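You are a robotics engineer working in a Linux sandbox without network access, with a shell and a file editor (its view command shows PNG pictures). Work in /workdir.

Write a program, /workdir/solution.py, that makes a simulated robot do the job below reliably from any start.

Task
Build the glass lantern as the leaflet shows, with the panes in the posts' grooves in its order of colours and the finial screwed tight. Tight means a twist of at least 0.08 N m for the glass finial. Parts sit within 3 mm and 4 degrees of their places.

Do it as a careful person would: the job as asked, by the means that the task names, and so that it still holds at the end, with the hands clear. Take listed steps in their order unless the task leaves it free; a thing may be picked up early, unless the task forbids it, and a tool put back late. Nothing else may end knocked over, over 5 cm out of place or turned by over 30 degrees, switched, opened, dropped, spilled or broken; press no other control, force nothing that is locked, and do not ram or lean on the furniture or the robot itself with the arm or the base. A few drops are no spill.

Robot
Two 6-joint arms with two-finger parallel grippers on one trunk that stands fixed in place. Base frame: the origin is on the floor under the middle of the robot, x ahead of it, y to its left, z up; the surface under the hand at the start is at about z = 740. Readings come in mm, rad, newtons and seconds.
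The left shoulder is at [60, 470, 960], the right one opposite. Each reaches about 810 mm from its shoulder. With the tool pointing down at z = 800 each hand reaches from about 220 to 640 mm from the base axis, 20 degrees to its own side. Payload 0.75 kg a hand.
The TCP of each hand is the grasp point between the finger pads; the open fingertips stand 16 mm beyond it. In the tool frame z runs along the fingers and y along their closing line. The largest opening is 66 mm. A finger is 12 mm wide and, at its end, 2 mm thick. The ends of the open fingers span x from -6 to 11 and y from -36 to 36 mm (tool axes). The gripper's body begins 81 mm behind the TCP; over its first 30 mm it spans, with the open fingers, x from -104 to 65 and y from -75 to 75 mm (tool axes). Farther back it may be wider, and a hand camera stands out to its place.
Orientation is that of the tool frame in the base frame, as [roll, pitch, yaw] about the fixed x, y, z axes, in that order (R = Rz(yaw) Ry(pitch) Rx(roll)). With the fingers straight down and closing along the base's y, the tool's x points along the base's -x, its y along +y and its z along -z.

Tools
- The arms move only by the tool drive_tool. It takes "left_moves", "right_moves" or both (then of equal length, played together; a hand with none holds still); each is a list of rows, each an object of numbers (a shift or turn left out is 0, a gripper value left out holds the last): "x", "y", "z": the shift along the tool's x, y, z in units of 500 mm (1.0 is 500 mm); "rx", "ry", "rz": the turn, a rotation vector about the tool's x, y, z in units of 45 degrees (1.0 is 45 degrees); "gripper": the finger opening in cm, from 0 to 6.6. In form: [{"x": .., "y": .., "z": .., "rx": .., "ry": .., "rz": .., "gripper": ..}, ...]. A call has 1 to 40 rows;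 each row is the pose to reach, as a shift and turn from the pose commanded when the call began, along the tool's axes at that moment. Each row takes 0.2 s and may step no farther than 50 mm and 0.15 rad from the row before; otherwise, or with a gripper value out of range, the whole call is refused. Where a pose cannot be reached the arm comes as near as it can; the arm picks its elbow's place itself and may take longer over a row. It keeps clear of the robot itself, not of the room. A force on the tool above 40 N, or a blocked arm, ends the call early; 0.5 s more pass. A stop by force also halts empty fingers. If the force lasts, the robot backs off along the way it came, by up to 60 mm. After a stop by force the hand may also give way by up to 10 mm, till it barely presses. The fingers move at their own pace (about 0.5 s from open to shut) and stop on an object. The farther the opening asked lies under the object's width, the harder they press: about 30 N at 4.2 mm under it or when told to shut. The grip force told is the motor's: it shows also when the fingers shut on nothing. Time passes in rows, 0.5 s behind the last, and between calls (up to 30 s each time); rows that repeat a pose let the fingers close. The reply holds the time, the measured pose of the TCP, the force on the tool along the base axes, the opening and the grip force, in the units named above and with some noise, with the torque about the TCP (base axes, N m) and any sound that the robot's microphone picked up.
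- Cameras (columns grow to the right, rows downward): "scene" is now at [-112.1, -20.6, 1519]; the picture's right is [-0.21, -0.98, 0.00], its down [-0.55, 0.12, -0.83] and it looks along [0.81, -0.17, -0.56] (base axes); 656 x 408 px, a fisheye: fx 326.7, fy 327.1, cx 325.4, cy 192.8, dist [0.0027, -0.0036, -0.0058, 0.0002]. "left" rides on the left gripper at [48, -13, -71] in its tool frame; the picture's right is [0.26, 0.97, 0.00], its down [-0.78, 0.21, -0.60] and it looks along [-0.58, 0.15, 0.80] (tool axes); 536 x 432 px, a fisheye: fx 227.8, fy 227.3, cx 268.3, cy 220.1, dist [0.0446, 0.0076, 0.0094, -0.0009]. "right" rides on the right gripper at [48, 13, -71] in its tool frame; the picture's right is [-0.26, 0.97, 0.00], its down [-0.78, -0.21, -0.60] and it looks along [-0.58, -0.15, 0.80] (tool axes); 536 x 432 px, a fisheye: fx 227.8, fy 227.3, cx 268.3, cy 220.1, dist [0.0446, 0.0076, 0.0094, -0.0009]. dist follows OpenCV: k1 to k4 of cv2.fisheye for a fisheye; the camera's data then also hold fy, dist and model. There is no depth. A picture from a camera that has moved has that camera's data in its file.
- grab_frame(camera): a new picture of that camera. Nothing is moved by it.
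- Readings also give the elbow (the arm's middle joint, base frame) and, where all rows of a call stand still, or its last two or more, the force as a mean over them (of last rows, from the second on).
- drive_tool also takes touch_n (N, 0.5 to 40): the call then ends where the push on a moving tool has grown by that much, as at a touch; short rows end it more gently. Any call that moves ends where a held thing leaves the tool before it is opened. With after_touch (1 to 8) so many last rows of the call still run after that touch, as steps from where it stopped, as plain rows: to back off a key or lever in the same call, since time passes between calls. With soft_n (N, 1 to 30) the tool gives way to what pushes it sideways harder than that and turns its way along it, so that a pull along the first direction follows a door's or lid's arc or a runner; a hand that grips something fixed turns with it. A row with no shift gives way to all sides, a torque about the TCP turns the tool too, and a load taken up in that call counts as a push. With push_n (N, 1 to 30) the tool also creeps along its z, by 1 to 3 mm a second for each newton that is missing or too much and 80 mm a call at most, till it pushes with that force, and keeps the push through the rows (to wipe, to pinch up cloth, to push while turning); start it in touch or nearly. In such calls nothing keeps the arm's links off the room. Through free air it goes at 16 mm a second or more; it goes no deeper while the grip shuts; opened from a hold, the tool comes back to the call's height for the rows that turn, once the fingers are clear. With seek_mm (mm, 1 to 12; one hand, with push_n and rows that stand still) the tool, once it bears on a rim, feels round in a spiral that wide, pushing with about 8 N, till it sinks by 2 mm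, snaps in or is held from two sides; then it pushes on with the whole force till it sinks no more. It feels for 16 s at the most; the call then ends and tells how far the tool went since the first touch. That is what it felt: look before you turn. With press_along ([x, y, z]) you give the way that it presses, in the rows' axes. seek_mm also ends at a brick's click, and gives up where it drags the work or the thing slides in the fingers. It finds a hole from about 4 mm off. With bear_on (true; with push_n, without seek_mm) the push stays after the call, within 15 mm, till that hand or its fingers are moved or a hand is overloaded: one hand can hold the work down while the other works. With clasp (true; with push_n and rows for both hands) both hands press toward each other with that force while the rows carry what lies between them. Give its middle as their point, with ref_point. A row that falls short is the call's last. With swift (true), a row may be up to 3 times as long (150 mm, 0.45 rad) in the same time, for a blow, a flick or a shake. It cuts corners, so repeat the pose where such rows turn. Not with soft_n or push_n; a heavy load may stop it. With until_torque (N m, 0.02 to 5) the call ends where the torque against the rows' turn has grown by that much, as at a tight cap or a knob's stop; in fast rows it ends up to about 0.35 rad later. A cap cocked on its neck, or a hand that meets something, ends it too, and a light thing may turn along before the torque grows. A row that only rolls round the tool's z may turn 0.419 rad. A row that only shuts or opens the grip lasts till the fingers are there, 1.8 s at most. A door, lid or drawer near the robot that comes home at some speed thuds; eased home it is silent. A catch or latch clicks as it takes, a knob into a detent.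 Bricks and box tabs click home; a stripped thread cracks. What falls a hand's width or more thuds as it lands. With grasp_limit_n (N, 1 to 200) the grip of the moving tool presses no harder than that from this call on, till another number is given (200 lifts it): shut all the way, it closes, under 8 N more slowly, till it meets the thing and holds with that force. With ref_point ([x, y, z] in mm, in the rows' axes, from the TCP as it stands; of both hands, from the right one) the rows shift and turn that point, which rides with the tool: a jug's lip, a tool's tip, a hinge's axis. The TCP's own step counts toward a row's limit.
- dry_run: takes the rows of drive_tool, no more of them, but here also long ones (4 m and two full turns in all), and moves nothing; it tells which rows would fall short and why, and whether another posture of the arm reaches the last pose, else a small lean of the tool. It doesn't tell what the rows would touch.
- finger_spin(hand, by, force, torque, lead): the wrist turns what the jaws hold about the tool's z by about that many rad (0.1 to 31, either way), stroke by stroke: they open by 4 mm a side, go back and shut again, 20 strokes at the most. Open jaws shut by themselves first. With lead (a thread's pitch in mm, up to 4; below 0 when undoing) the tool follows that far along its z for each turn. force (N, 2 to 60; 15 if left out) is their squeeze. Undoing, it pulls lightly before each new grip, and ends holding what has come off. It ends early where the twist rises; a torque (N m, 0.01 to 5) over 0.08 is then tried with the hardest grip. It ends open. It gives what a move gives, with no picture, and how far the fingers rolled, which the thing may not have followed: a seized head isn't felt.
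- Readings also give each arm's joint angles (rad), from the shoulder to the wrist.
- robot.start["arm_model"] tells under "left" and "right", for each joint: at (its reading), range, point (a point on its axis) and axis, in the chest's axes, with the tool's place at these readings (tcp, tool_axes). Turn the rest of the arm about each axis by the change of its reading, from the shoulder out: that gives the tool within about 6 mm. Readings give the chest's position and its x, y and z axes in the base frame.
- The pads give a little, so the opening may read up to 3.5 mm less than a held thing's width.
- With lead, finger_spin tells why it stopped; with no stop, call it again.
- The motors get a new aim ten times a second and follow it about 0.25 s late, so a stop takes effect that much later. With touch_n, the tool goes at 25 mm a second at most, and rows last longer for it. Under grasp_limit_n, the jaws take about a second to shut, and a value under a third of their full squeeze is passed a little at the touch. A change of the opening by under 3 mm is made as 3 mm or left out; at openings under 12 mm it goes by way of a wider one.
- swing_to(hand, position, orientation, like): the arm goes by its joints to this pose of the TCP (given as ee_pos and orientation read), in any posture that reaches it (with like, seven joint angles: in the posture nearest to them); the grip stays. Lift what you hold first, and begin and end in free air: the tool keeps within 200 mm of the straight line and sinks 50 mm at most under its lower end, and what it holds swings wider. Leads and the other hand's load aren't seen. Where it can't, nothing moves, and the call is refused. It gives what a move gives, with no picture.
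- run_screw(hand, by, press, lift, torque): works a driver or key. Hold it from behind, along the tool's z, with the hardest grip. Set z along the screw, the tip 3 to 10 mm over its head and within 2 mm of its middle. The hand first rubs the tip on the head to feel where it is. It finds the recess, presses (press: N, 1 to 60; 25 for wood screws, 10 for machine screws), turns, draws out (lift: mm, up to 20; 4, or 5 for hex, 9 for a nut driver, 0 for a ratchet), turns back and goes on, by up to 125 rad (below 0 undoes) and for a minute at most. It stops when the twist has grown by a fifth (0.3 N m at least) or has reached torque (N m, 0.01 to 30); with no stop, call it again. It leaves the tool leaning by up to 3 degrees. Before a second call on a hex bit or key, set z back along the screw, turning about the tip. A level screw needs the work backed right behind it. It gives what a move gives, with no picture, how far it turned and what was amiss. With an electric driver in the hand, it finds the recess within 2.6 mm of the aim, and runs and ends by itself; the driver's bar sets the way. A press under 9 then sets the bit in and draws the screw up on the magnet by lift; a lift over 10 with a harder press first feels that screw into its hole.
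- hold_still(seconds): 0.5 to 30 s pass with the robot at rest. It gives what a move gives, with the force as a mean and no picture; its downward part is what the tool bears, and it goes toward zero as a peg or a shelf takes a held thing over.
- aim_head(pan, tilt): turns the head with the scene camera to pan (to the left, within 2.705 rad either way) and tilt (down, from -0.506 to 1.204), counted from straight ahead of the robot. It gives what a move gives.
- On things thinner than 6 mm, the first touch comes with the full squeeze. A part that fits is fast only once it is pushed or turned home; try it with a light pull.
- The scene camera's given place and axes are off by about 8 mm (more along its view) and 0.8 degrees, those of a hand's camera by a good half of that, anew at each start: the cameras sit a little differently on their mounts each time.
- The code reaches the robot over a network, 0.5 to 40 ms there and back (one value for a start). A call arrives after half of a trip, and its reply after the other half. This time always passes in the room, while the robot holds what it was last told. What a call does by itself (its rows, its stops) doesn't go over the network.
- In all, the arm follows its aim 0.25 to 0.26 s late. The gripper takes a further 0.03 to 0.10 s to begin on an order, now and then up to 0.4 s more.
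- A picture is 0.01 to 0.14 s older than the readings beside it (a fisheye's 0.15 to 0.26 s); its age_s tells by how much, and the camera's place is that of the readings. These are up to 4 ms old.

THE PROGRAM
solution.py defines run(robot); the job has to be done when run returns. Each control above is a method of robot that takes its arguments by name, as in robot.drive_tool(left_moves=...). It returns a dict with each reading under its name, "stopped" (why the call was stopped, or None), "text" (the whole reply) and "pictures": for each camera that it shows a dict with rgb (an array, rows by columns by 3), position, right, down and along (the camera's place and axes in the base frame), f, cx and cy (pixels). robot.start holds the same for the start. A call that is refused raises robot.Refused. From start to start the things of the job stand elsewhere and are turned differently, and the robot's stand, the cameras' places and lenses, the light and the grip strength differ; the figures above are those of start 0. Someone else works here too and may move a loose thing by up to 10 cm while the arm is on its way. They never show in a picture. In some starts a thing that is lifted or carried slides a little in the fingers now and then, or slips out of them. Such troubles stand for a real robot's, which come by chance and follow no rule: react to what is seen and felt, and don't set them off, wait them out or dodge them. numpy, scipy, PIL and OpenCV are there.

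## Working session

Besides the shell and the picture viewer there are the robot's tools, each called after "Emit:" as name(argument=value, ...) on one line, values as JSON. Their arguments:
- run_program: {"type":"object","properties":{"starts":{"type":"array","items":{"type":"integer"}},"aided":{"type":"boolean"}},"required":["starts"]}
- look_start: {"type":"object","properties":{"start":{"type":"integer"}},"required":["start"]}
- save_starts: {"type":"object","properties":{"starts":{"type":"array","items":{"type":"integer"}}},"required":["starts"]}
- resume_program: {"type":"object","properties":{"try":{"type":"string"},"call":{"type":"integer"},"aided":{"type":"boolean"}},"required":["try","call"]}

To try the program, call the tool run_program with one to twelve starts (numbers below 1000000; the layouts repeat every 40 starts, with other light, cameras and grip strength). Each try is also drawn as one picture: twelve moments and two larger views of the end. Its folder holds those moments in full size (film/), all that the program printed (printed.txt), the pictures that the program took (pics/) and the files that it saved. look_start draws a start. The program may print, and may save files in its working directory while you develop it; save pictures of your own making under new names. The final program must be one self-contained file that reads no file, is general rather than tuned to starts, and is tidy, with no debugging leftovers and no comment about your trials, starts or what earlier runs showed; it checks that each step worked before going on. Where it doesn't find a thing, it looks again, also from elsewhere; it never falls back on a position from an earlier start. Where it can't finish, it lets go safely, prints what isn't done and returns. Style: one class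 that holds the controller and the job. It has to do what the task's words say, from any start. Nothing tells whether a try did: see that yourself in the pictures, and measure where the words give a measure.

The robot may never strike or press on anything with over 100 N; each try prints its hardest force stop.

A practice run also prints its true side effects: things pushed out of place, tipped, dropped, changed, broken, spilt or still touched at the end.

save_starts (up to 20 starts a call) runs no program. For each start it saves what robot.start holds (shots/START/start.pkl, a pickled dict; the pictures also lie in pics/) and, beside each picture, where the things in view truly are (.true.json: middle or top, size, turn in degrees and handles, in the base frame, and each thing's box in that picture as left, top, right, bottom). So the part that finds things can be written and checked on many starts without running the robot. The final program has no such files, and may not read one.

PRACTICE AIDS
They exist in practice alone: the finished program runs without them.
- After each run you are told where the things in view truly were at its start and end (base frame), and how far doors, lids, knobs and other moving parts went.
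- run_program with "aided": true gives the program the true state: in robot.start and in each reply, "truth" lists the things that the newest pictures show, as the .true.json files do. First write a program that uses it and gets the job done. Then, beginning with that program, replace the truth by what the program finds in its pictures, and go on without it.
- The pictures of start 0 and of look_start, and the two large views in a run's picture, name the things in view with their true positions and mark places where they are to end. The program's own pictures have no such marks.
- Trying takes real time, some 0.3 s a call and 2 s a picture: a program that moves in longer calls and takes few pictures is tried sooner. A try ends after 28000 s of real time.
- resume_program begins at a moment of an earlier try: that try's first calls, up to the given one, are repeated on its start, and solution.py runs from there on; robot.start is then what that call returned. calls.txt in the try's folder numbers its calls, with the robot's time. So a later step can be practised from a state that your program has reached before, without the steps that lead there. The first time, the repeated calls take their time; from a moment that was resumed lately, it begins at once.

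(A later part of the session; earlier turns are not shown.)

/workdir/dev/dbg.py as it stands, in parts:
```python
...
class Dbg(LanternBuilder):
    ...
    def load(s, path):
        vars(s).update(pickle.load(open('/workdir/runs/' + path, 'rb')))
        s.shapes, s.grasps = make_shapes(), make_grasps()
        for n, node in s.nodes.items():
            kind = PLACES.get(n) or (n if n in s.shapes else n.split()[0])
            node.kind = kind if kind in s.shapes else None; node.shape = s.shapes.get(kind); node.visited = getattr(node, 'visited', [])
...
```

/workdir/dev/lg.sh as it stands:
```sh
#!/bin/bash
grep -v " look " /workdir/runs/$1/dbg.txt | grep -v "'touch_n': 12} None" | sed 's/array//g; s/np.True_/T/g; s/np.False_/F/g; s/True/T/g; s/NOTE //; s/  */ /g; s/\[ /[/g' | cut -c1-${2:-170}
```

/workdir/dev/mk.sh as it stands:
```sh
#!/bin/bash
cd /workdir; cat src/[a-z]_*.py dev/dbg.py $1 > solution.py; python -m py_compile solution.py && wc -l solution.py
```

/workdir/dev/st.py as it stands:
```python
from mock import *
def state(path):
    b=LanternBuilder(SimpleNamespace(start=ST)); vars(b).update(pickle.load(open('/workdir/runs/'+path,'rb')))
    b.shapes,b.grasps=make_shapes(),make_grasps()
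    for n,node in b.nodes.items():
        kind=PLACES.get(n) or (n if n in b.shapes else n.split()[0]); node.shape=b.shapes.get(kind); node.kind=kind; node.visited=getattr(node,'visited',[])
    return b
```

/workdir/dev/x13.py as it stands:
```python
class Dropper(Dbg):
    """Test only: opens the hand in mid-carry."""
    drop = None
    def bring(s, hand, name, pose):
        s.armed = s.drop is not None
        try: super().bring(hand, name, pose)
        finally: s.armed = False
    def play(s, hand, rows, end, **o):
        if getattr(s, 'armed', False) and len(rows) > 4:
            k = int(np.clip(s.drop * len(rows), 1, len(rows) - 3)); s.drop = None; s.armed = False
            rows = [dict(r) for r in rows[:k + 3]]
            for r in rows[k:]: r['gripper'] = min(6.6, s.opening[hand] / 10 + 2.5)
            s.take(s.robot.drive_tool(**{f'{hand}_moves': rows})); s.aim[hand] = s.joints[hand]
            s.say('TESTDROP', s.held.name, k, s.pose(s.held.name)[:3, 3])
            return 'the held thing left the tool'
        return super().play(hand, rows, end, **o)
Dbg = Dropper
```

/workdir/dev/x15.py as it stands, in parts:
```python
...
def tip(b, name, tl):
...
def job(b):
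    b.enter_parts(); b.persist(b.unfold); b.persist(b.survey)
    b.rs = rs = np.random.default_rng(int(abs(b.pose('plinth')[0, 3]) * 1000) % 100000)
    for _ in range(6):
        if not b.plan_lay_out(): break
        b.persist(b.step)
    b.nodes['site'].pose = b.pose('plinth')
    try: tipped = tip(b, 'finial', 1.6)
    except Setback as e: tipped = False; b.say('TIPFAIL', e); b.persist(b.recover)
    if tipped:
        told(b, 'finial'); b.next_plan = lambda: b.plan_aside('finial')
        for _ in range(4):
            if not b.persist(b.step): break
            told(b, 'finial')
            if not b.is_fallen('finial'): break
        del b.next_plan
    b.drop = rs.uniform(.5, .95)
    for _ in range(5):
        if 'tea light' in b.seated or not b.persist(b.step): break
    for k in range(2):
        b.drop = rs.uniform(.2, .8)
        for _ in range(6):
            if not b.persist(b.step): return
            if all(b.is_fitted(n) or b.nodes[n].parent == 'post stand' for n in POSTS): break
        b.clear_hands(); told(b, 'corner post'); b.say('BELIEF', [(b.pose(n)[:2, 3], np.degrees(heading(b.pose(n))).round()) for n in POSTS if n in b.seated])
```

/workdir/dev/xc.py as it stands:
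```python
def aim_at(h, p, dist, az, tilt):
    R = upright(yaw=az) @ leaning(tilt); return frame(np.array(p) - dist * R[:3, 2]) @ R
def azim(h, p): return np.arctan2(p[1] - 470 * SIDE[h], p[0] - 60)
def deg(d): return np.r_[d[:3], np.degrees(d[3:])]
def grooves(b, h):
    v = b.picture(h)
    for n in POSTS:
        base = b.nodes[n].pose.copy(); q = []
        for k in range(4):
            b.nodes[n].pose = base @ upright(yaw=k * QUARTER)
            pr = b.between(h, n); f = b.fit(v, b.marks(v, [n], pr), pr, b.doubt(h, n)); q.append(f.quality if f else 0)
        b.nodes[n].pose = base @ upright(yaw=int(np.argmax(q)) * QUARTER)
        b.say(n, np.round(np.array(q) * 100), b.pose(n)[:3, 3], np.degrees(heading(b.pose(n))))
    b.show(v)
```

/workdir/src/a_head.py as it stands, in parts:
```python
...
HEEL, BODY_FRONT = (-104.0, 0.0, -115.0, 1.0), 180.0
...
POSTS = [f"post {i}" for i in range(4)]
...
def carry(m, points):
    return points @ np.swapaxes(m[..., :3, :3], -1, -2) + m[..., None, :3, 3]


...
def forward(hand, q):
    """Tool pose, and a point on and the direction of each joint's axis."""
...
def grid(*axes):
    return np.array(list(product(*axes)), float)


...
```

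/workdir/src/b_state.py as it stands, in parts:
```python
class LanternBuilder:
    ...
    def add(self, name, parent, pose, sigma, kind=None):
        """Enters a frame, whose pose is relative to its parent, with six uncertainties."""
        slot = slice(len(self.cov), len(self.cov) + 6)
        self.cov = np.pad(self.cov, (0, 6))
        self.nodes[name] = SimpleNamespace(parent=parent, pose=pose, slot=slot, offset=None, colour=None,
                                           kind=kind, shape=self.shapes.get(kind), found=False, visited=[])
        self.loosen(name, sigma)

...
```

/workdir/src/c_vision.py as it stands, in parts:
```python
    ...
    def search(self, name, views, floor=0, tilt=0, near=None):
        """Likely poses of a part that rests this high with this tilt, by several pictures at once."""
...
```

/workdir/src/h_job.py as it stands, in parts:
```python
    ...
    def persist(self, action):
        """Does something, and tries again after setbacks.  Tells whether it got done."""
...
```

```bash
cd /workdir; python - <<'E'
t=open('dev/x15.py').read()
t=t.replace("            if not b.persist(b.step): return\n","            if all(map(b.is_fitted, POSTS)) or not b.persist(b.step): return\n")
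t=t.replace("tip(b, 'finial', 1.6)","tip(b, 'finial', rs.choice([1.2, 1.6, 2.7]))")
open('dev/x15.py','w').write(t)
E
dev/mk.sh "dev/xc.py dev/x13.py dev/x15.py"
```

```text
1981 solution.py
```

Emit:
run_program(starts=[1,7,10,13], aided=true)

```text
start 1: the program ran to its end; ended at 749 s after 449 calls; force stops 0; side effects: none; picture: runs/036_start1/film.png
truly, at the start (base frame, mm): lantern plinth middle [452.0, 86.0, 755.0], turned -6.0 degrees; grooved corner post middle [563.0, 426.0, 812.0], turned -98.0 degrees; grooved corner post middle [555.0, 372.0, 812.0], turned -98.0 degrees; grooved corner post middle [547.0, 318.0, 812.0], turned -8.0 degrees; grooved corner post middle [539.0, 263.0, 812.0], turned 172.0 degrees; teal lantern pane middle [411.0, -72.0, 802.0], turned -67.0 degrees; yellow lantern pane middle [337.0, -103.0, 802.0], turned -67.0 degrees; red lantern pane middle [451.0, -176.0, 802.0], turned -67.0 degrees; blue lantern pane middle [380.0, -206.0, 802.0], turned -67.0 degrees; battery tea light middle [303.0, 153.0, 759.0], turned -163.0 degrees; lantern roof middle [388.0, 283.0, 765.0], turned 48.0 degrees; glass finial middle [573.0, 79.0, 754.0], turned -50.0 degrees; pane stand middle [394.0, -139.0, 753.0], turned -67.0 degrees; post stand middle [551.0, 345.0, 751.0], turned -98.0 degrees
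truly, at the end (base frame, mm): lantern plinth middle [323.0, 38.0, 755.0], turned 20.0 degrees; grooved corner post middle [298.0, -17.0, 814.0], turned 18.0 degrees; grooved corner post middle [349.0, 94.0, 814.0], turned -160.0 degrees; grooved corner post middle [268.0, 64.0, 814.0], turned -70.0 degrees; grooved corner post middle [378.0, 13.0, 814.0], turned 110.0 degrees; teal lantern pane middle [411.0, -72.0, 802.0], turned -67.0 degrees; yellow lantern pane middle [337.0, -103.0, 802.0], turned -67.0 degrees; red lantern pane middle [451.0, -176.0, 802.0], turned -67.0 degrees; blue lantern pane middle [380.0, -206.0, 802.0], turned -67.0 degrees; battery tea light middle [324.0, 38.0, 783.0], turned -168.0 degrees; lantern roof middle [387.0, 284.0, 765.0], turned 49.0 degrees; glass finial middle [486.0, 152.0, 754.0], turned 120.0 degrees; post stand middle [551.0, 345.0, 751.0], turned -98.0 degrees
Setback: the finial is not seen where it should be
Setback: the held thing left the tool
Setback: the held thing left the tool
Setback: the next part is out of reach
Setback: the held thing left the tool

start 7: the program ran to its end; ended at 344 s after 203 calls; force stops 1, the hardest at 52 N; side effects: none; picture: runs/036_start7/film.png
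truly, at the start (base frame, mm): lantern plinth middle [363.0, 52.0, 755.0], turned 82.0 degrees; grooved corner post middle [555.0, 251.0, 812.0], turned -85.0 degrees; grooved corner post middle [560.0, 197.0, 812.0], turned -85.0 degrees; grooved corner post middle [564.0, 142.0, 812.0], turned 5.0 degrees; grooved corner post middle [569.0, 87.0, 812.0], turned -175.0 degrees; teal lantern pane middle [530.0, -135.0, 802.0], turned -93.0 degrees; yellow lantern pane middle [450.0, -130.0, 802.0], turned -93.0 degrees; red lantern pane middle [520.0, -246.0, 802.0], turned -93.0 degrees; blue lantern pane middle [443.0, -242.0, 802.0], turned -93.0 degrees; battery tea light middle [478.0, 3.0, 759.0], turned -165.0 degrees; lantern roof middle [329.0, 233.0, 765.0], turned -129.0 degrees; glass finial middle [286.0, -197.0, 754.0], turned 38.0 degrees; pane stand middle [485.0, -188.0, 753.0], turned -93.0 degrees
truly, at the end (base frame, mm): lantern plinth middle [309.0, -48.0, 755.0], turned 80.0 degrees; grooved corner post middle [555.0, 252.0, 812.0], turned -86.0 degrees; grooved corner post middle [560.0, 197.0, 812.0], turned -85.0 degrees; grooved corner post middle [564.0, 142.0, 812.0], turned 5.0 degrees; grooved corner post middle [453.0, 452.0, 749.0], turned 147.0 degrees; teal lantern pane middle [530.0, -135.0, 802.0], turned -93.0 degrees; yellow lantern pane middle [450.0, -130.0, 802.0], turned -93.0 degrees; red lantern pane middle [520.0, -246.0, 802.0], turned -93.0 degrees; blue lantern pane middle [443.0, -242.0, 802.0], turned -93.0 degrees; battery tea light middle [309.0, -49.0, 783.0], turned 170.0 degrees; lantern roof middle [329.0, 233.0, 765.0], turned -129.0 degrees; glass finial middle [275.0, -222.0, 753.0], turned 83.0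 degrees
Setback: the held thing left the tool
Setback: the held thing left the tool
Setback: the hand does not get to the post 3
Setback: stopped in row 1 (left hand): the force on the tool passed its limit at 52 N (the readings are from after the stop); the commanded pose is now the measured one
Setback: the next part is out of reach
Setback: the next part is out of reach
Setback: the next part is out of reach
Setback: the next part is out of reach

start 10: the program ran to its end; ended at 732 s after 402 calls; force stops 0; side effects: none; picture: runs/036_start10/film.png
truly, at the start (base frame, mm): lantern plinth middle [514.0, -34.0, 755.0], turned 125.0 degrees; grooved corner post middle [503.0, 278.0, 812.0], turned -72.0 degrees; grooved corner post middle [520.0, 225.0, 812.0], turned -72.0 degrees; grooved corner post middle [538.0, 173.0, 812.0], turned 18.0 degrees; grooved corner post middle [555.0, 121.0, 812.0], turned -162.0 degrees; teal lantern pane middle [547.0, -214.0, 802.0], turned -94.0 degrees; yellow lantern pane middle [467.0, -208.0, 802.0], turned -94.0 degrees; red lantern pane middle [536.0, -326.0, 802.0], turned -94.0 degrees; blue lantern pane middle [459.0, -320.0, 802.0], turned -94.0 degrees; battery tea light middle [313.0, -59.0, 759.0], turned 116.0 degrees; lantern roof middle [345.0, 83.0, 765.0], turned -95.0 degrees; glass finial middle [334.0, -171.0, 754.0], turned 60.0 degrees; post stand middle [529.0, 199.0, 751.0], turned -72.0 degrees; pane stand middle [501.0, -267.0, 753.0], turned -94.0 degrees
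truly, at the end (base frame, mm): lantern plinth middle [306.0, -64.0, 755.0], turned 90.0 degrees; grooved corner post middle [349.0, -20.0, 814.0], turned -179.0 degrees; grooved corner post middle [262.0, -20.0, 814.0], turned -90.0 degrees; grooved corner post middle [348.0, -107.0, 814.0], turned 90.0 degrees; grooved corner post middle [263.0, -107.0, 814.0], turned 0.0 degrees; teal lantern pane middle [547.0, -214.0, 802.0], turned -94.0 degrees; yellow lantern pane middle [467.0, -208.0, 802.0], turned -94.0 degrees; red lantern pane middle [536.0, -326.0, 802.0], turned -94.0 degrees; blue lantern pane middle [460.0, -320.0, 802.0], turned -94.0 degrees; battery tea light middle [305.0, -63.0, 783.0], turned 125.0 degrees; lantern roof middle [345.0, 83.0, 765.0], turned -95.0 degrees; glass finial middle [341.0, -257.0, 754.0], turned 62.0 degrees; pane stand middle [501.0, -267.0, 753.0], turned -94.0 degrees
Setback: the held thing left the tool
Setback: the held thing left the tool
Setback: the held thing left the tool

start 13: the program ran to its end; ended at 352 s after 223 calls; force stops 0; side effects: none; picture: runs/036_start13/film.png
truly, at the start (base frame, mm): lantern plinth middle [372.0, 15.0, 755.0], turned 58.0 degrees; grooved corner post middle [526.0, 270.0, 812.0], turned -70.0 degrees; grooved corner post middle [545.0, 218.0, 812.0], turned -70.0 degrees; grooved corner post middle [565.0, 167.0, 812.0], turned 20.0 degrees; grooved corner post middle [584.0, 115.0, 812.0], turned -160.0 degrees; teal lantern pane middle [582.0, -164.0, 802.0], turned -95.0 degrees; yellow lantern pane middle [503.0, -157.0, 802.0], turned -95.0 degrees; red lantern pane middle [569.0, -275.0, 802.0], turned -95.0 degrees; blue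 lantern pane middle [493.0, -268.0, 802.0], turned -95.0 degrees; battery tea light middle [401.0, -248.0, 759.0], turned -136.0 degrees; lantern roof middle [379.0, 294.0, 765.0], turned 44.0 degrees; glass finial middle [326.0, -267.0, 754.0], turned 73.0 degrees; pane stand middle [536.0, -216.0, 753.0], turned -95.0 degrees; post stand middle [555.0, 192.0, 751.0], turned -70.0 degrees
truly, at the end (base frame, mm): lantern plinth middle [295.0, -16.0, 755.0], turned 90.0 degrees; grooved corner post middle [403.0, 153.0, 749.0], turned 88.0 degrees; grooved corner post middle [544.0, 219.0, 812.0], turned -69.0 degrees; grooved corner post middle [563.0, 167.0, 812.0], turned 21.0 degrees; grooved corner post middle [583.0, 116.0, 812.0], turned -159.0 degrees; teal lantern pane middle [582.0, -164.0, 802.0], turned -95.0 degrees; yellow lantern pane middle [503.0, -157.0, 802.0], turned -95.0 degrees; red lantern pane middle [569.0, -275.0, 802.0], turned -95.0 degrees; blue lantern pane middle [493.0, -268.0, 802.0], turned -95.0 degrees; battery tea light middle [296.0, -16.0, 783.0], turned -95.0 degrees; lantern roof middle [379.0, 294.0, 765.0], turned 44.0 degrees; glass finial middle [326.0, -267.0, 754.0], turned 73.0 degrees; post stand middle [554.0, 193.0, 751.0], turned -69.0 degrees; pane stand middle [536.0, -216.0, 753.0], turned -95.0 degrees
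Setback: the held thing left the tool
Setback: the held thing left the tool
Setback: the hand does not get to the post 0
Setback: the hand does not get to the post 0
Setback: the hand does not get to the post 0
Setback: the hand does not get to the post 0
Setback: the hand does not get to the post 0
Setback: the hand does not get to the post 0
```

```bash
cd /workdir; for s in 1 7 10 13; do echo == $s; dev/lg.sh 036_start$s 150 | grep -E "PLAN|SETBACK|TRUTH|DROP|BELIEF|Error|TIPFAIL|REPLY" | sed 's/ F \[.*//' ; done
```

```text
== 1
[15 31s] PLAN plinth set_down left 0.55 0.15 [314. 36. 740.]
[33 56s] PLAN finial set_down left 0.39 0.45 [455. 400. 740.]
[67 114s] TRUTH finial [([284.0, 240.0, 754.0], 31.0, 90)]
[67 114s] PLAN finial set_down left 0.54 0.0 [480. 125. 740.] F
[73 122s] SETBACK the finial is not seen where it should be
[83 137s] PLAN finial set_down left 0.38 1.12 [307.9 407. 754. ]
[109 174s] TRUTH finial [([322.0, 401.0, 754.0], 60.0, 90)]
[109 174s] PLAN finial set_down left 0.38 1.12 [266. 360. 754.]
[135 209s] TRUTH finial [([279.0, 364.0, 754.0], 91.0, 90)]
[135 209s] PLAN finial set_down left 0.35 0.9 [480. 150. 740.]
[154 236s] TRUTH finial [([486.0, 152.0, 754.0], 120.0, 0)]
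[154 236s] PLAN tea light insert left 0.55 0.15 [0. 0. 24.]
[164 251s] TESTDROP tea light 3 [313.8 41.1 790.4]
[164 251s] SETBACK the held thing left the tool
[165 252s] DROP tea light [314.3 41.3 790.4]
[175 270s] PLAN tea light set_down left 0.55 0.15 [455. 400. 740.]
[191 297s] PLAN tea light insert left 0.55 0.15 [0. 0. 24.]
[216 331s] PLAN post 0 insert left 0.55 0.15 [43. 43. 10.]
[226 348s] TESTDROP post 0 10 [400.2 133.1 939.7]
[226 348s] SETBACK the held thing left the tool
[227 349s] DROP post 0 [399.8 133.9 939.6]
[237 367s] SETBACK the next part is out of reach
[243 383s] PLAN post 0 set_down left 0.09 2.25 [247.8 264.1 749. ] F
[260 405s] REPLY drive_tool {} None | left hand out of reach, approached as far as the arm can: row 2 (row 2: the arm would meet the robot's body; sho
[261 406s] REPLY drive_tool {} None | left hand out of reach, approached as far as the arm can: row 4 (row 4: the arm would meet the robot's body; sho
[273 431s] PLAN post 0 insert left 0.46 0.9 [-43. -43. 10.]
[311 510s] TRUTH corner post [([297.0, -17.0, 814.0], 19.0, 0), ([549.0, 271.0, 814.0], 171.0, 13)]
[311 510s] BELIEF [(([292.3, -19.5]), np.float64(20.0))]
[311 510s] PLAN post 1 insert left 0.55 0.15 [43. 43. 10.] F
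[325 528s] TESTDROP post 1 7 [450.4 180.1 939.8]
[325 528s] SETBACK the held thing left the tool
[326 530s] DROP post 1 [448.2 181.4 939.2]
[336 546s] PLAN post 1 insert left 0.43 0.9 [43. 43. 10.]
[372 622s] PLAN post 2 insert left 0.55 0.15 [-43. 43. 10.]
[397 662s] PLAN post 3 insert left 0.55 0.15 [43. -43. 10.]
[423 702s] PLAN post 1 insert left 0.55 0.15 [43. 43. 10.]
[449 749s] TRUTH corner post [([298.0, -17.0, 814.0], 18.0, 0), ([349.0, 94.0, 814.0], -160.0, 0), ([268.0, 64.0, 814.0], -70.0, 0), ([378.0, 13.0, 81
[449 749s] BELIEF [(([292.6, -18.8]), np.float64(19.0)), (([345.2, 90.9]), np.float64(-161.0)), (([264.1, 62.4]), np.float64(-71.0)), (([373.8, 9.8]),
== 7
[13 26s] PLAN plinth set_down left 0.55 0.15 [314. -48. 740.]
[48 91s] TRUTH finial [([353.0, -357.0, 753.0], 84.0, 66)]
[48 91s] PLAN finial set_down right 0.55 0.0 [280. -225. 740.] F
[65 111s] TRUTH finial [([275.0, -222.0, 753.0], 83.0, 66)]
[65 111s] PLAN tea light insert left 0.48 0.45 [0. 0. 24.]
[80 136s] TESTDROP tea light 6 [312.2 -50.2 796.6]
[80 136s] SETBACK the held thing left the tool
[81 137s] DROP tea light [312.5 -47.9 793.4]
[91 156s] PLAN tea light set_down right 0.55 0.15 [355. -350. 740.]
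[107 183s] PLAN tea light insert right 0.55 0.15 [0. 0. 24.]
[129 214s] PLAN post 3 insert left 0.37 0.75 [43. -43. 10.]
[140 238s] TESTDROP post 3 7 [424.9 8. 785.8]
[140 238s] SETBACK the held thing left the tool
[141 240s] DROP post 3 [424.9 7.9 785.6]
[151 261s] PLAN post 3 set_down left 0.09 2.25 [407.8 344.1 749. ]
[176 312s] PLAN post 3 insert left 0.5 0.9 [-43. -43. 10.]
[187 331s] SETBACK the hand does not get to the post 3
[188 331s] REPLY drive_tool {} stopped in row 1 (left hand): the force on the tool passed its limit at 52 N (the readings are from after the stop); th
[188 332s] SETBACK stopped in row 1 (left hand): the force on the tool passed its limit at 52 N (the readings are from after the stop); the commanded 
[194 339s] SETBACK the next part is out of reach F
[197 339s] SETBACK the next part is out of reach F
[200 339s] SETBACK the next part is out of reach F
[203 339s] SETBACK the next part is out of reach F
== 10
[16 35s] PLAN tea light set_down right 0.55 0.15 [280. -275. 740.]
[32 62s] PLAN finial set_down right 0.55 0.0 [380. -325. 740.]
[48 85s] PLAN plinth set_down right 0.48 0.45 [314. -60. 740.]
[68 114s] TIPFAIL the finial is not seen where it should be
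[78 133s] PLAN tea light insert right 0.55 0.15 [0. 0. 24.]
[88 151s] TESTDROP tea light 4 [312.1 -63.4 787.3]
[88 151s] SETBACK the held thing left the tool
[89 153s] DROP tea light [312.1 -63.2 786.7]
[115 204s] PLAN tea light set_down right 0.29 0.67 [380. -375. 740.]
[135 238s] PLAN tea light insert right 0.55 0.15 [0. 0. 24.]
[157 274s] PLAN post 3 insert left 0.42 0.6 [43. -43. 10.]
[172 302s] TESTDROP post 3 14 [358.1 -101.8 817.3]
[172 302s] SETBACK the held thing left the tool
[173 304s] DROP post 3 [358.1 -102.7 817.9]
[187 338s] PLAN post 3 set_down right 0.32 1.42 [304.1 -367.8 749. ]
[212 392s] PLAN post 3 insert right 0.5 0.9 [-43. -43. 10.]
[239 444s] PLAN post 0 insert left 0.54 0.3 [43. 43. 10.]
[262 491s] PLAN post 1 insert left 0.55 0.15 [-43. 43. 10.]
[283 528s] PLAN post 2 insert left 0.3 0.45 [43. -43. 10.]
[308 565s] PLAN post 3 insert right 0.55 0.15 [-43. -43. 10.]
[342 632s] TRUTH corner post [([349.0, -20.0, 814.0], -179.0, 0), ([262.0, -20.0, 814.0], -90.0, 0), ([349.0, -106.0, 814.0], 0.0, 0), ([263.0, -107.0
[342 632s] BELIEF [(([357.4, -18.7]), np.float64(-180.0)), (([271.4, -19. ]), np.float64(-90.0)), (([357.7, -104.7]), np.float64(0.0)), (([271.7, -105
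[342 632s] PLAN post 2 insert right 0.55 0.15 [43. -43. 10.] F
[354 649s] TESTDROP post 2 7 [355.5 -106.5 788.1]
[354 649s] SETBACK the held thing left the tool
[360 656s] PLAN post 2 insert right 0.55 0.15 [43. -43. 10.] F
[402 732s] TRUTH corner post [([349.0, -20.0, 814.0], -179.0, 0), ([262.0, -20.0, 814.0], -90.0, 0), ([348.0, -107.0, 814.0], 90.0, 0), ([263.0, -107.
[402 732s] BELIEF [(([357.1, -18.7]), np.float64(-180.0)), (([271.1, -19. ]), np.float64(-90.0)), (([357.4, -104.7]), np.float64(90.0)), (([271.4, -10
== 13
[13 27s] PLAN plinth set_down left 0.55 0.15 [290. -12. 740.]
[31 52s] PLAN tea light insert right 0.55 0.15 [0. 0. 24.]
[42 75s] TESTDROP tea light 6 [290.6 -12.3 794.3]
[42 75s] SETBACK the held thing left the tool
[43 76s] DROP tea light [289.8 -11.5 794.2]
[53 93s] PLAN tea light insert right 0.55 0.15 [0. 0. 24.]
[75 129s] PLAN post 0 insert left 0.46 0.3 [43. -43. 10.]
[91 157s] TESTDROP post 0 13 [420.4 123.6 883.7]
[91 157s] SETBACK the held thing left the tool
[92 158s] DROP post 0 [418.9 124.8 885.5]
[102 177s] PLAN post 0 set_down left 0.33 1.42 [464.5 160. 749. ]
[127 230s] PLAN post 0 insert left 0.5 0.9 [43. 43. 10.]
[130 244s] REPLY drive_tool {} None | left hand out of reach, approached as far as the arm can: row 3 (row 3: the arm would meet the robot's body; sho
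[132 246s] REPLY drive_tool {} None | left hand out of reach, approached as far as the arm can: row 1 (row 1: the arm would meet the robot's body; sho
[134 247s] REPLY drive_tool {} None | left hand out of reach, approached as far as the arm can: row 1 (row 1: the arm would meet the robot's body; sho
[136 248s] REPLY drive_tool {} None | left hand out of reach, approached as far as the arm can: row 1 (row 1: the arm would meet the robot's body; sho
[138 249s] REPLY drive_tool {} None | left hand out of reach, approached as far as the arm can: row 1 (row 1: the arm would meet the robot's body; sho
[138 250s] SETBACK the hand does not get to the post 0
[144 259s] PLAN post 0 insert left 0.52 0.83 [-43. -43. 10.] F
[147 265s] REPLY drive_tool {} None | left hand out of reach, approached as far as the arm can: row 1 (row 1: the arm would meet the robot's body; sho
[149 266s] REPLY drive_tool {} None | left hand out of reach, approached as far as the arm can: row 1 (row 1: the arm would meet the robot's body; sho
[151 267s] REPLY drive_tool {} None | left hand out of reach, approached as far as the arm can: row 1 (row 1: the arm would meet the robot's body; sho
[153 268s] REPLY drive_tool {} None | left hand out of reach, approached as far as the arm can: row 1 (row 1: the arm would meet the robot's body; sho
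[155 269s] REPLY drive_tool {} None | left hand out of reach, approached as far as the arm can: row 1 (row 1: the arm would meet the robot's body; sho
[155 270s] SETBACK the hand does not get to the post 0
[161 279s] PLAN post 0 insert left 0.52 0.83 [-43. -43. 10.] F
[164 286s] REPLY drive_tool {} None | left hand out of reach, approached as far as the arm can: row 2 (row 2: the arm would meet the robot's body; sho
[166 287s] REPLY drive_tool {} None | left hand out of reach, approached as far as the arm can: row 1 (row 1: the arm would meet the robot's body; sho
[168 288s] REPLY drive_tool {} None | left hand out of reach, approached as far as the arm can: row 1 (row 1: the arm would meet the robot's body; sho
[170 289s] REPLY drive_tool {} None | left hand out of reach, approached as far as the arm can: row 1 (row 1: the arm would meet the robot's body; sho
[172 290s] REPLY drive_tool {} None | left hand out of reach, approached as far as the arm can: row 1 (row 1: the arm would meet the robot's body; sho
[172 291s] SETBACK the hand does not get to the post 0
[178 300s] PLAN post 0 insert left 0.52 0.83 [-43. -43. 10.] F
[181 307s] REPLY drive_tool {} None | left hand out of reach, approached as far as the arm can: row 1 (row 1: the arm would meet the robot's body; sho
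[183 308s] REPLY drive_tool {} None | left hand out of reach, approached as far as the arm can: row 1 (row 1: the arm would meet the robot's body; sho
[185 309s] REPLY drive_tool {} None | left hand out of reach, approached as far as the arm can: row 1 (row 1: the arm would meet the robot's body; sho
[187 310s] REPLY drive_tool {} None | left hand out of reach, approached as far as the arm can: row 1 (row 1: the arm would meet the robot's body; sho
[189 311s] REPLY drive_tool {} None | left hand out of reach, approached as far as the arm can: row 1 (row 1: the arm would meet the robot's body; sho
[189 312s] SETBACK the hand does not get to the post 0
[195 320s] PLAN post 0 insert left 0.52 0.83 [-43. -43. 10.] F
[198 327s] REPLY drive_tool {} None | left hand out of reach, approached as far as the arm can: row 1 (row 1: the arm would meet the robot's body; sho
[200 328s] REPLY drive_tool {} None | left hand out of reach, approached as far as the arm can: row 1 (row 1: the arm would meet the robot's body; sho
[202 329s] REPLY drive_tool {} None | left hand out of reach, approached as far as the arm can: row 1 (row 1: the arm would meet the robot's body; sho
[204 330s] REPLY drive_tool {} None | left hand out of reach, approached as far as the arm can: row 1 (row 1: the arm would meet the robot's body; sho
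[206 331s] REPLY drive_tool {} None | left hand out of reach, approached as far as the arm can: row 1 (row 1: the arm would meet the robot's body; sho
[206 332s] SETBACK the hand does not get to the post 0
[212 340s] PLAN post 0 insert left 0.52 0.83 [-43. -43. 10.] F
[215 347s] REPLY drive_tool {} None | left hand out of reach, approached as far as the arm can: row 1 (row 1: the arm would meet the robot's body; sho
[217 348s] REPLY drive_tool {} None | left hand out of reach, approached as far as the arm can: row 1 (row 1: the arm would meet the robot's body; sho
[219 349s] REPLY drive_tool {} None | left hand out of reach, approached as far as the arm can: row 1 (row 1: the arm would meet the robot's body; sho
[221 350s] REPLY drive_tool {} None | left hand out of reach, approached as far as the arm can: row 1 (row 1: the arm would meet the robot's body; sho
[223 351s] REPLY drive_tool {} None | left hand out of reach, approached as far as the arm can: row 1 (row 1: the arm would meet the robot's body; sho
[223 352s] SETBACK the hand does not get to the post 0
```

```bash
cd /workdir/dev; cat > f12.py <<'E'
from st import *
def pr(run,lo,hi):
  L=pickle.load(open(f'/workdir/runs/{run}/log.pkl','rb'))
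  for c,h,cmd,q,F,T,o in L:
    if lo<=c<=hi:
        t,p,_=forward(h,q); t2=forward(h,cmd)[0]
        print(c,h,cmd.round(2),q.round(2),t[:3,3].round(),'z',t[:3,2].round(2),'x',t[:3,0].round(2),'wrist',p[3].round(),'elbow',p[2].round(),'heel',(t@HEEL)[:3].round(),np.round(F),o)
a=sys.argv[1:]
for i in range(0,len(a),3): pr(a[i],int(a[i+1]),int(a[i+2])); print()
E
python f12.py 036_start13 128 133 036_start13 145 149 036_start1 257 263 036_start7 177 190; dev=1; ./lg.sh 036_start7 | tail -22 | head -14
```

```text
128 left [ 1.17  0.33  2.14 -1.11  0.66 -1.1 ] [ 1.16  0.34  2.14 -1.09  0.66 -1.1 ] [316. 150. 829.] z [ 0.61 -0.03 -0.8 ] x [ 0.8  -0.01  0.61] wrist [195. 156. 988.] elbow [ 122.  327. 1223.] heel [164. 154. 858.] [ 0. -0.  1.] 38.2
130 left [ 1.08  0.48  2.07 -1.24  0.58 -0.99] [ 1.14  0.39  2.13 -1.15  0.63 -1.06] [325. 152. 813.] z [ 0.6  -0.03 -0.8 ] x [ 0.8  -0.01  0.6 ] wrist [204. 158. 973.] elbow [ 130.  318. 1216.] heel [172. 156. 842.] [-0.  2.  1.] 38.2
132 left [ 1.08  0.57  2.06 -1.36  0.55 -0.84] [ 1.14  0.39  2.13 -1.15  0.63 -1.05] [325. 152. 813.] z [ 0.6  -0.03 -0.8 ] x [ 0.8  -0.01  0.6 ] wrist [205. 158. 972.] elbow [ 131.  317. 1215.] heel [173. 156. 842.] [-1.  2.  0.] 38.2

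145 left [ 1.21  0.35  2.15 -1.21  0.69 -0.94] [ 1.19  0.35  2.15 -1.18  0.67 -0.97] [314. 146. 829.] z [ 0.64 -0.05 -0.77] x [0.77 0.03 0.64] wrist [187. 156. 982.] elbow [ 119.  323. 1222.] heel [161. 149. 851.] [-0.  2.  1.] 38.2
147 left [ 1.11  0.49  2.09 -1.37  0.62 -0.83] [ 1.18  0.36  2.15 -1.2   0.66 -0.96] [316. 146. 826.] z [ 0.64 -0.05 -0.77] x [0.77 0.02 0.64] wrist [188. 156. 979.] elbow [ 121.  321. 1220.] heel [163. 149. 848.] [-0.  2.  1.] 38.2
149 left [ 1.11  0.59  2.08 -1.48  0.61 -0.69] [ 1.18  0.36  2.15 -1.2   0.66 -0.96] [316. 145. 826.] z [ 0.64 -0.05 -0.77] x [0.77 0.02 0.64] wrist [189. 156. 979.] elbow [ 121.  321. 1220.] heel [163. 149. 848.] [-0.  2.  1.] 38.2

258 left [ 1.13  0.41  2.21 -0.58  1.01  2.6 ] [ 1.12  0.4   2.21 -0.58  1.02  2.59] [255. 284. 793.] z [ 0.27  0.52 -0.81] x [-0.42 -0.7  -0.58] wrist [201. 180. 955.] elbow [ 135.  316. 1214.] heel [268. 296. 947.] [0. 0. 1.] 17.3
260 left [ 1.13  0.47  2.19 -0.61  0.96  2.65] [ 1.12  0.43  2.21 -0.59  1.    2.61] [255. 284. 784.] z [ 0.27  0.52 -0.81] x [-0.42 -0.69 -0.59] wrist [201. 180. 946.] elbow [ 138.  310. 1209.] heel [268. 296. 938.] [-1.  2.  2.] 17.3
261 left [ 1.13  0.5   2.19 -0.61  0.94  2.66] [ 1.12  0.43  2.21 -0.59  1.    2.61] [255. 283. 783.] z [ 0.27  0.52 -0.81] x [-0.42 -0.69 -0.59] wrist [201. 178. 944.] elbow [ 138.  308. 1207.] heel [268. 294. 937.] [-1.  2.  1.] 17.3
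262 left [ 1.13  0.5   2.19 -0.61  0.94  2.66] [ 1.12  0.43  2.21 -0.59  1.    2.61] [255. 282. 782.] z [ 0.27  0.52 -0.81] x [-0.42 -0.69 -0.59] wrist [201. 178. 944.] elbow [ 138.  308. 1207.] heel [268. 294. 937.] [ 1. -0.  0.] 32.4
263 left [ 1.13  0.29  2.19 -0.56  1.09  2.53] [ 1.12  0.26  2.19 -0.55  1.15  2.49] [257. 278. 842.] z [ 0.28  0.51 -0.81] x [-0.43 -0.69 -0.58] wrist [ 201.  177. 1005.] elbow [ 118.  350. 1235.] heel [270. 292. 996.] [-0.  0. -2.] 32.4

177 left [-0.22  0.73  1.36  0.47  1.56  0.63] [-0.22  0.74  1.38  0.46  1.55  0.64] [483. 474. 830.] z [-0.34 -0.53 -0.78] x [-0.42 -0.65  0.63] wrist [550. 580. 985.] elbow [ 300.  524. 1141.] heel [566. 603. 854.] [-3. -0.  1.] 38.2
179 left [-0.17  0.79  1.42  0.44  1.46  0.65] [-0.17  0.8   1.42  0.44  1.47  0.65] [473. 455. 789.] z [-0.38 -0.5  -0.78] x [-0.42 -0.66  0.62] wrist [549. 554. 945.] elbow [ 313.  514. 1126.] heel [560. 581. 814.] [-0. -0.  1.] 38.2
181 left [-0.2   0.97  1.2   0.33  1.6   0.76] [-0.18  0.96  1.22  0.35  1.61  0.75] [476. 478. 761.] z [-0.5  -0.44 -0.74] x [-0.32 -0.7   0.63] wrist [577. 566. 910.] elbow [ 336.  521. 1083.] heel [568. 601. 781.] [-7. -4. 12.] 37.4
183 left [-0.21  0.97  1.21  0.33  1.59  0.74] [-0.18  0.97  1.22  0.35  1.61  0.75] [477. 478. 761.] z [-0.5  -0.44 -0.74] x [-0.33 -0.7   0.64] wrist [577. 566. 909.] elbow [ 336.  521. 1082.] heel [569. 601. 780.] [-10.  -7.  25.] 36.7
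185 left [-0.21  0.97  1.22  0.33  1.59  0.75] [-0.18  0.97  1.22  0.35  1.61  0.74] [477. 478. 761.] z [-0.5  -0.44 -0.74] x [-0.33 -0.7   0.64] wrist [577. 566. 909.] elbow [ 336.  521. 1081.] heel [569. 601. 780.] [-7. -7. 31.] 36.7
187 left [-0.21  0.97  1.22  0.33  1.59  0.75] [-0.18  0.97  1.22  0.35  1.61  0.74] [477. 478. 760.] z [-0.5  -0.44 -0.74] x [-0.33 -0.7   0.64] wrist [577. 566. 909.] elbow [ 336.  521. 1081.] heel [569. 601. 780.] [ -8. -11.  35.] 36.7
188 left [-0.2   0.96  1.22  0.34  1.6   0.75] [-0.19  0.96  1.23  0.34  1.62  0.74] [472. 482. 762.] z [-0.51 -0.44 -0.74] x [-0.32 -0.7   0.64] wrist [575. 570. 909.] elbow [ 335.  523. 1083.] heel [564. 605. 780.] [-1.  0.  0.] 40.7
189 left [-0.19  0.96  1.23  0.34  1.62  0.74] [-0.2   0.96  1.23  0.34  1.64  0.74] [469. 485. 764.] z [-0.53 -0.44 -0.73] x [-0.31 -0.69  0.65] wrist [574. 573. 910.] elbow [ 334.  525. 1083.] heel [562. 608. 780.] [-5.  0.  5.] 60.1
190 left [-0.19  0.89  1.24  0.34  1.67  0.76] [-0.2   0.9   1.23  0.34  1.67  0.75] [475. 485. 791.] z [-0.51 -0.44 -0.74] x [-0.33 -0.7   0.64] wrist [576. 573. 939.] elbow [ 327.  523. 1099.] heel [567. 609. 810.] [ 4.  0. -2.] 60.8

[188 331s] REPLY drive_tool {} stopped in row 1 (left hand): the force on the tool passed its limit at 52 N (the readings are from after the stop); the commanded pose is 
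[188 332s] SETBACK stopped in row 1 (left hand): the force on the tool passed its limit at 52 N (the readings are from after the stop); the commanded pose is now the meas
[192 339s] jump finial [-0.8 -12. 0. -0. 0. -0. ] 0.43 0.92 F
[192 339s] jump post 3 [9. -2.4 8.6 -0.2 -0.9 -0. ] 0.48 0.67 F
[193 339s] jump finial [0.5 6. -0.1 0. -0. 0. ] 0.68 0.77 F
[194 339s] jump finial [0.5 -14. -0. 0. -0. 0. ] 0.48 0.73 F
[194 339s] DUMP 194
[194 339s] SETBACK the next part is out of reach F
[195 339s] jump finial [-1. 4.5 -0. 0. -0. -0. ] 0.64 0.96 F
[196 339s] jump finial [0.7 6.3 -0.1 0. -0. 0. ] 0.69 0.79 F
[197 339s] jump finial [0.3 -13.3 -0. 0. 0. 0. ] 0.51 0.72 F
[197 339s] DUMP 197
[197 339s] SETBACK the next part is out of reach F
[198 339s] jump finial [-2.3 4.2 -0. 0. -0. -0. ] 0.67 0.94 F
```

View /workdir/runs/036_start7/film.png

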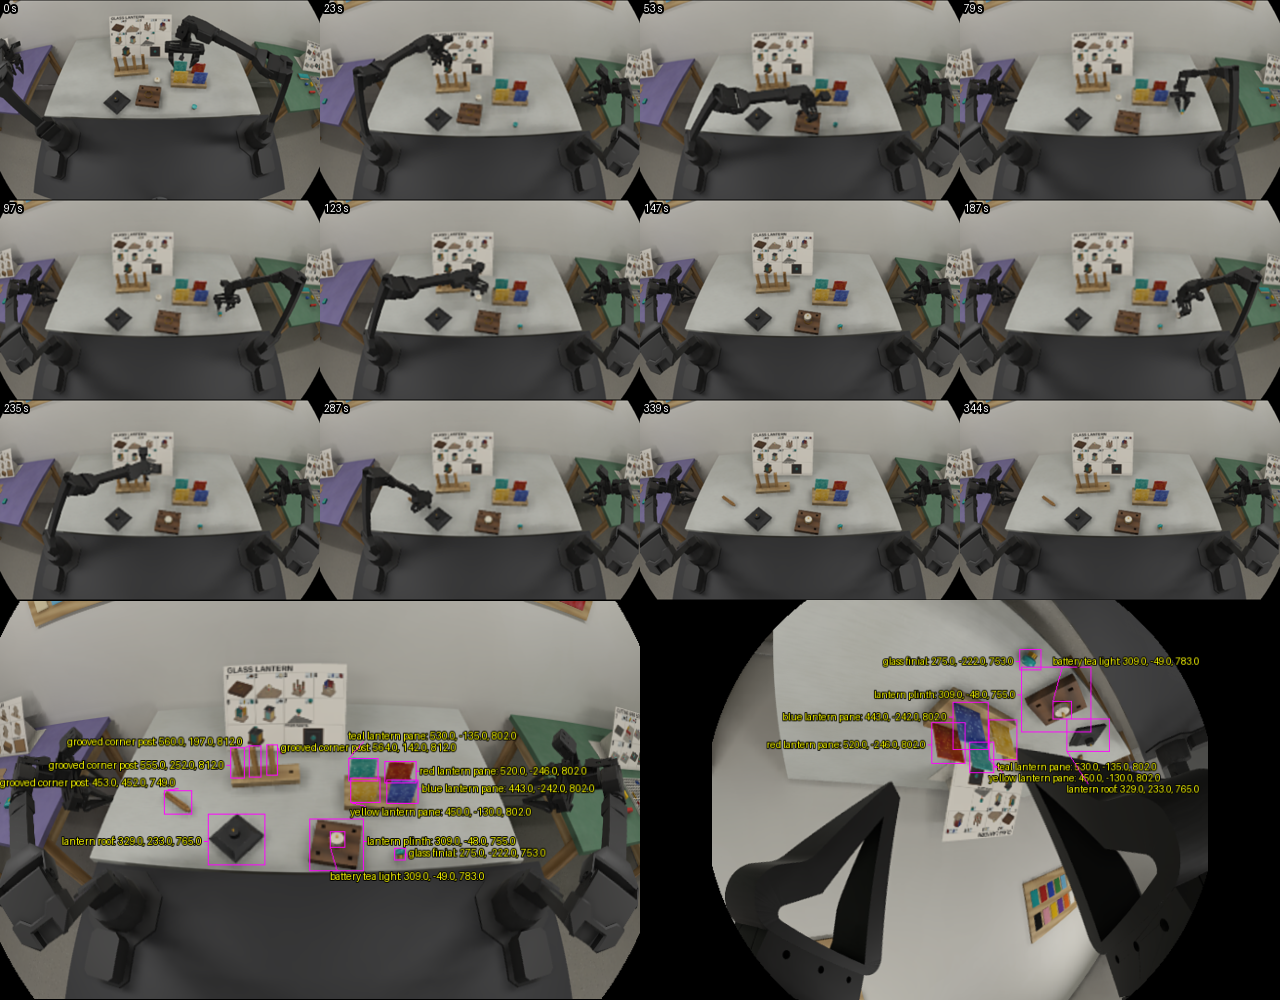

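```bash
cd /workdir/dev; cat > f13.py <<'E'
from st import *
import re
C=np.r_[grid((-104,),(-30,30),(-81,-150)),grid((-35,35),(-75,75),(-81,-125))]
R=[];Bk=[]
for f in sorted(glob.glob('/workdir/runs/0[23]*/log.pkl')):
    try: L=pickle.load(open(f,'rb'))
    except Exception: continue
    bad={int(x) for x in re.findall(r"\[(\d+) \d+s\] REPLY.*robot's body",open(f.replace('log.pkl','dbg.txt')).read())}
    for c,h,cmd,q,F,T,o in L:
        P=carry(forward(h,q)[0],C); d=np.hypot(np.maximum(P[:,0]-130,0),np.maximum(P[:,2]-790,0)); i=d.argmin()
        (Bk if c in bad else R).append((d[i],P[i].round(),C[i],f.split('/')[-2],c,h))
for X in (Bk,R):
  seen=set()
  for r in sorted(X,key=lambda r:r[0]):
    k=(r[3],r[4]//12)
    if k in seen: continue
    seen.add(k); print(round(r[0]),*r[1:])
    if len(seen)>15: break
  print()
E
python f13.py; grep -n "look" ../runs/036_start7/dbg.txt | awk -F'[][ ]' '$2>=160 && $2<=188' | cut -c1-170; grep -n "search post" ../runs/036_start7/dbg.txt | tail -1 | grep -o "([0-9,-]*) 1\.[3-9][0-9]" | tr '\n' ' '
```

```text
36 [ 143. -168.  823.] [-104.   30.  -81.] 035_start345 365 right
36 [ 143. -167.  824.] [-104.   30.  -81.] 035_start345 359 right
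38 [ 144. -202.  825.] [-104.  -30.  -81.] 035_start345 339 right
47 [154. 254. 830.] [ 35.  75. -81.] 036_start1 261 left
57 [177. 175. 822.] [-104.  -30.  -81.] 036_start13 200 left
57 [178. 174. 822.] [-104.  -30.  -81.] 036_start13 204 left
58 [178. 178. 822.] [-104.  -30.  -81.] 036_start13 217 left
60 [180. 177. 822.] [-104.  -30.  -81.] 036_start13 181 left
62 [184. 177. 819.] [-104.  -30.  -81.] 036_start13 164 left
62 [184. 177. 820.] [-104.  -30.  -81.] 036_start13 168 left
62 [185. 177. 820.] [-104.  -30.  -81.] 036_start13 147 left
67 [192. 125. 816.] [-104.   30.  -81.] 036_start13 130 left
68 [193. 125. 815.] [-104.   30.  -81.] 036_start13 132 left

35 [ 143. -168.  822.] [-104.   30.  -81.] 035_start345 366 right
38 [ 145. -202.  824.] [-104.  -30.  -81.] 035_start345 348 right
45 [ 139. -204.  834.] [-104.  -30.  -81.] 035_start345 337 right
47 [154. 253. 830.] [ 35.  75. -81.] 036_start1 262 left
52 [178. 128. 808.] [  35.   75. -125.] 035_start345 385 right
57 [177. 176. 821.] [-104.  -30.  -81.] 036_start13 196 left
58 [178. 178. 822.] [-104.  -30.  -81.] 036_start13 213 left
59 [175. 125. 828.] [  35.   75. -125.] 035_start345 382 right
60 [181. 176. 821.] [-104.  -30.  -81.] 036_start13 190 left
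60 [180. 178. 822.] [-104.  -30.  -81.] 036_start13 179 left
63 [183. 177. 823.] [-104.  -30.  -81.] 036_start13 145 left
63 [181. 177. 826.] [-104.  -30.  -81.] 036_start13 162 left
63 [ 185. -249.  820.] [ 35. -75. -81.] 029_start332 48 right
65 [ 185. -250.  824.] [ 35. -75. -81.] 029_start332 47 right
68 [184. 123. 831.] [-104.   30.  -81.] 036_start13 128 left
68 [193. 124. 815.] [-104.   30.  -81.] 036_start13 139 left

129:[160 280s] look 64 left post stand 105 q0.86 c0.77 s3, post 3 157 q0.65 c0.80 s5
130:[162 285s] look 65 left post 3 153 q0.62 c0.84 s2
132:[170 302s] look 66 scene plinth 124 q0.84 c0.97 s0, roof 151 q0.72 c0.97 s0, pane stand 247 q0.77 c0.93 s5, post stand 241 q0.83 c0.80 s1, finial 25 q0.75 c0.68 s0, p
134:[171 302s] look 67 left plinth 115 q0.91 c0.86 s0, roof 219 q0.76 c0.97 s1, pane stand 64 q0.89 c0.80 s2, post stand 279 q0.83 c0.89 s1, finial 25 q0.73 c0.47 s0, pos
135:[172 302s] look 68 right plinth 122 q0.87 c0.83 s3, roof 98 q0.69 c0.96 s1, pane stand 304 q0.72 c0.94 s1, finial 35 q0.30 c0.59 s0 NO, post 3 16 q0.61 c0.66 s0
137:[174 309s] look 69 left plinth 121 q0.94 c0.85 s1, roof 294 q0.76 c0.93 s1, post stand 145 q0.80 c0.97 s2, finial 12 q0.67 c0.13 s0
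138:[176 312s] look 70 left post stand 227 q0.90 c0.95 s2
142:[178 322s] look 71 left roof 58 q0.85 c0.90 s0, post 3 271 q0.90 c0.95 s3
144:[180 325s] look 72 left post 3 346 q0.86 c0.90 s13
145:[182 327s] look 73 left post 3 356 q0.53 c0.80 s9
146:[184 328s] look 74 left post 3 357 q0.50 c0.85 s4
147:[186 329s] look 75 left post 3 357 q0.51 c0.79 s2
(521,240,750) 1.38 (521,240,750) 1.35 (521,240,750) 1.30 (529,208,750) 1.32 (409,344,746) 1.38 (409,344,746) 1.44 (409,344,746) 1.51 (409,344,746) 1.47 (477,466,777) 1.31 (416,362,746) 1.31 (416,362,746) 1.35 (416,362,746) 1.34 (416,362,746) 1.35 (409,345,749) 1.57 (409,345,749) 1.62 (409,345,749) 1.70 (409,345,749) 1.71 (484,467,749) 1.42 (484,467,749) 1.38 (484,467,749) 1.44 (484,467,749) 1.46 (498,487,749) 1.31 (424,365,749) 1.35 (424,365,749) 1.31 (424,365,749) 1.30 (424,365,749) 1.33 
```

```bash
cd /workdir; python - <<'E'
import glob,re,numpy as np
for name in ('finial','tea light'):
  R=[]
  for f in sorted(glob.glob('runs/02[789]_*/dbg.txt')+glob.glob('runs/03[2356]*/dbg.txt')):
    cur=None
    for l in open(f):
        if m:=re.search(r'NOTE PLAN (.*?) (set_down|start_thread|insert|tighten|glaze|drag) \w+ (\S+) (\S+)',l):
            cur=[] if m[1]==name and m[2]!='tighten' else None; head=(f.split('/')[1],l.split()[0],m[2],m[4])
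        elif cur is not None and 'look' in l and (m:=re.search(name+r' \d+ q(\S+) c(\S+)',l)): cur.append(float(m[1])+float(m[2]))
        elif cur is not None and ('NOTE pick' in l or 'SETBACK' in l):
            if cur: R.append((max(cur[:2]),np.round(cur,2).tolist(),*head,'SETBACK' in l))
            cur=None
  R.sort(); print(name,len(R),np.percentile([r[0] for r in R],[10,25,50]))
  for r in R[:22 if name=='finial' else 6]: print('  ',*r[1:])
E
```

```text
finial 113 [1.57 1.66 1.71]
   [0.87] 033_start4 [83 set_down 0.0 True
   [0.95, 0.73] 029_start345 [371 start_thread 0.0 True
   [1.01, 0.74] 029_start345 [347 start_thread 0.0 True
   [1.03, 0.83] 029_start345 [421 start_thread 0.0 True
   [1.04, 0.94] 029_start345 [395 start_thread 0.0 True
   [1.06, 1.05, 1.07, 1.09] 033_start4 [66 set_down 0.0 False
   [1.13, 1.0, 0.98] 036_start7 [48 set_down 0.0 False
   [1.15, 1.05, 0.9] 036_start1 [67 set_down 0.0 True
   [1.18, 1.09] 033_start1 [79 set_down 0.3 True
   [1.55, 1.49, 1.49] 036_start1 [83 set_down 1.12 False
   [1.45, 1.57, 1.46, 1.47] 033_start4 [103 set_down 0.75 False
   [1.52, 1.57, 1.57] 028_start306 [361 start_thread 0.0 False
   [1.57, 1.52, 1.43] 033_start1 [93 set_down 0.53 False
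   [1.52, 1.59, 1.49] 035_start345 [372 set_down 2.48 False
   [1.59, 1.56, 1.55, 1.54, 1.59] 029_start324 [13 set_down 0.0 False
   [1.54, 1.6, 1.6] 027_start246 [31 set_down 0.3 False
   [1.6, 0.35] 029_start345 [321 start_thread 0.0 True
   [1.6, 1.37, 1.58, 1.57] 027_start256 [293 set_down 0.83 False
   [1.61, 1.5, 1.43] 036_start1 [109 set_down 1.12 False
   [1.62, 1.43, 1.47, 1.49] 035_start345 [415 set_down 0.6 False
   [1.62, 1.48, 1.48] 028_start296 [329 set_down 0.83 False
   [1.63, 0.35] 035_start345 [321 start_thread 0.0 True
tea light 59 [1.636 1.72  1.76 ]
   [1.28, 1.27, 1.13, 1.16, 1.12] 036_start10 [115 set_down 0.67 False
   [1.28, 1.38, 1.36] 029_start321 [39 insert 0.15 False
   [1.27, 1.47, 1.42] 027_start241 [47 insert 0.15 False
   [1.56, 1.26, 1.29] 028_start303 [13 insert 0.75 False
   [1.32, 1.6, 1.56] 028_start305 [15 set_down 0.15 False
   [1.45, 1.62, 1.81] 036_start13 [53 insert 0.15 False
```

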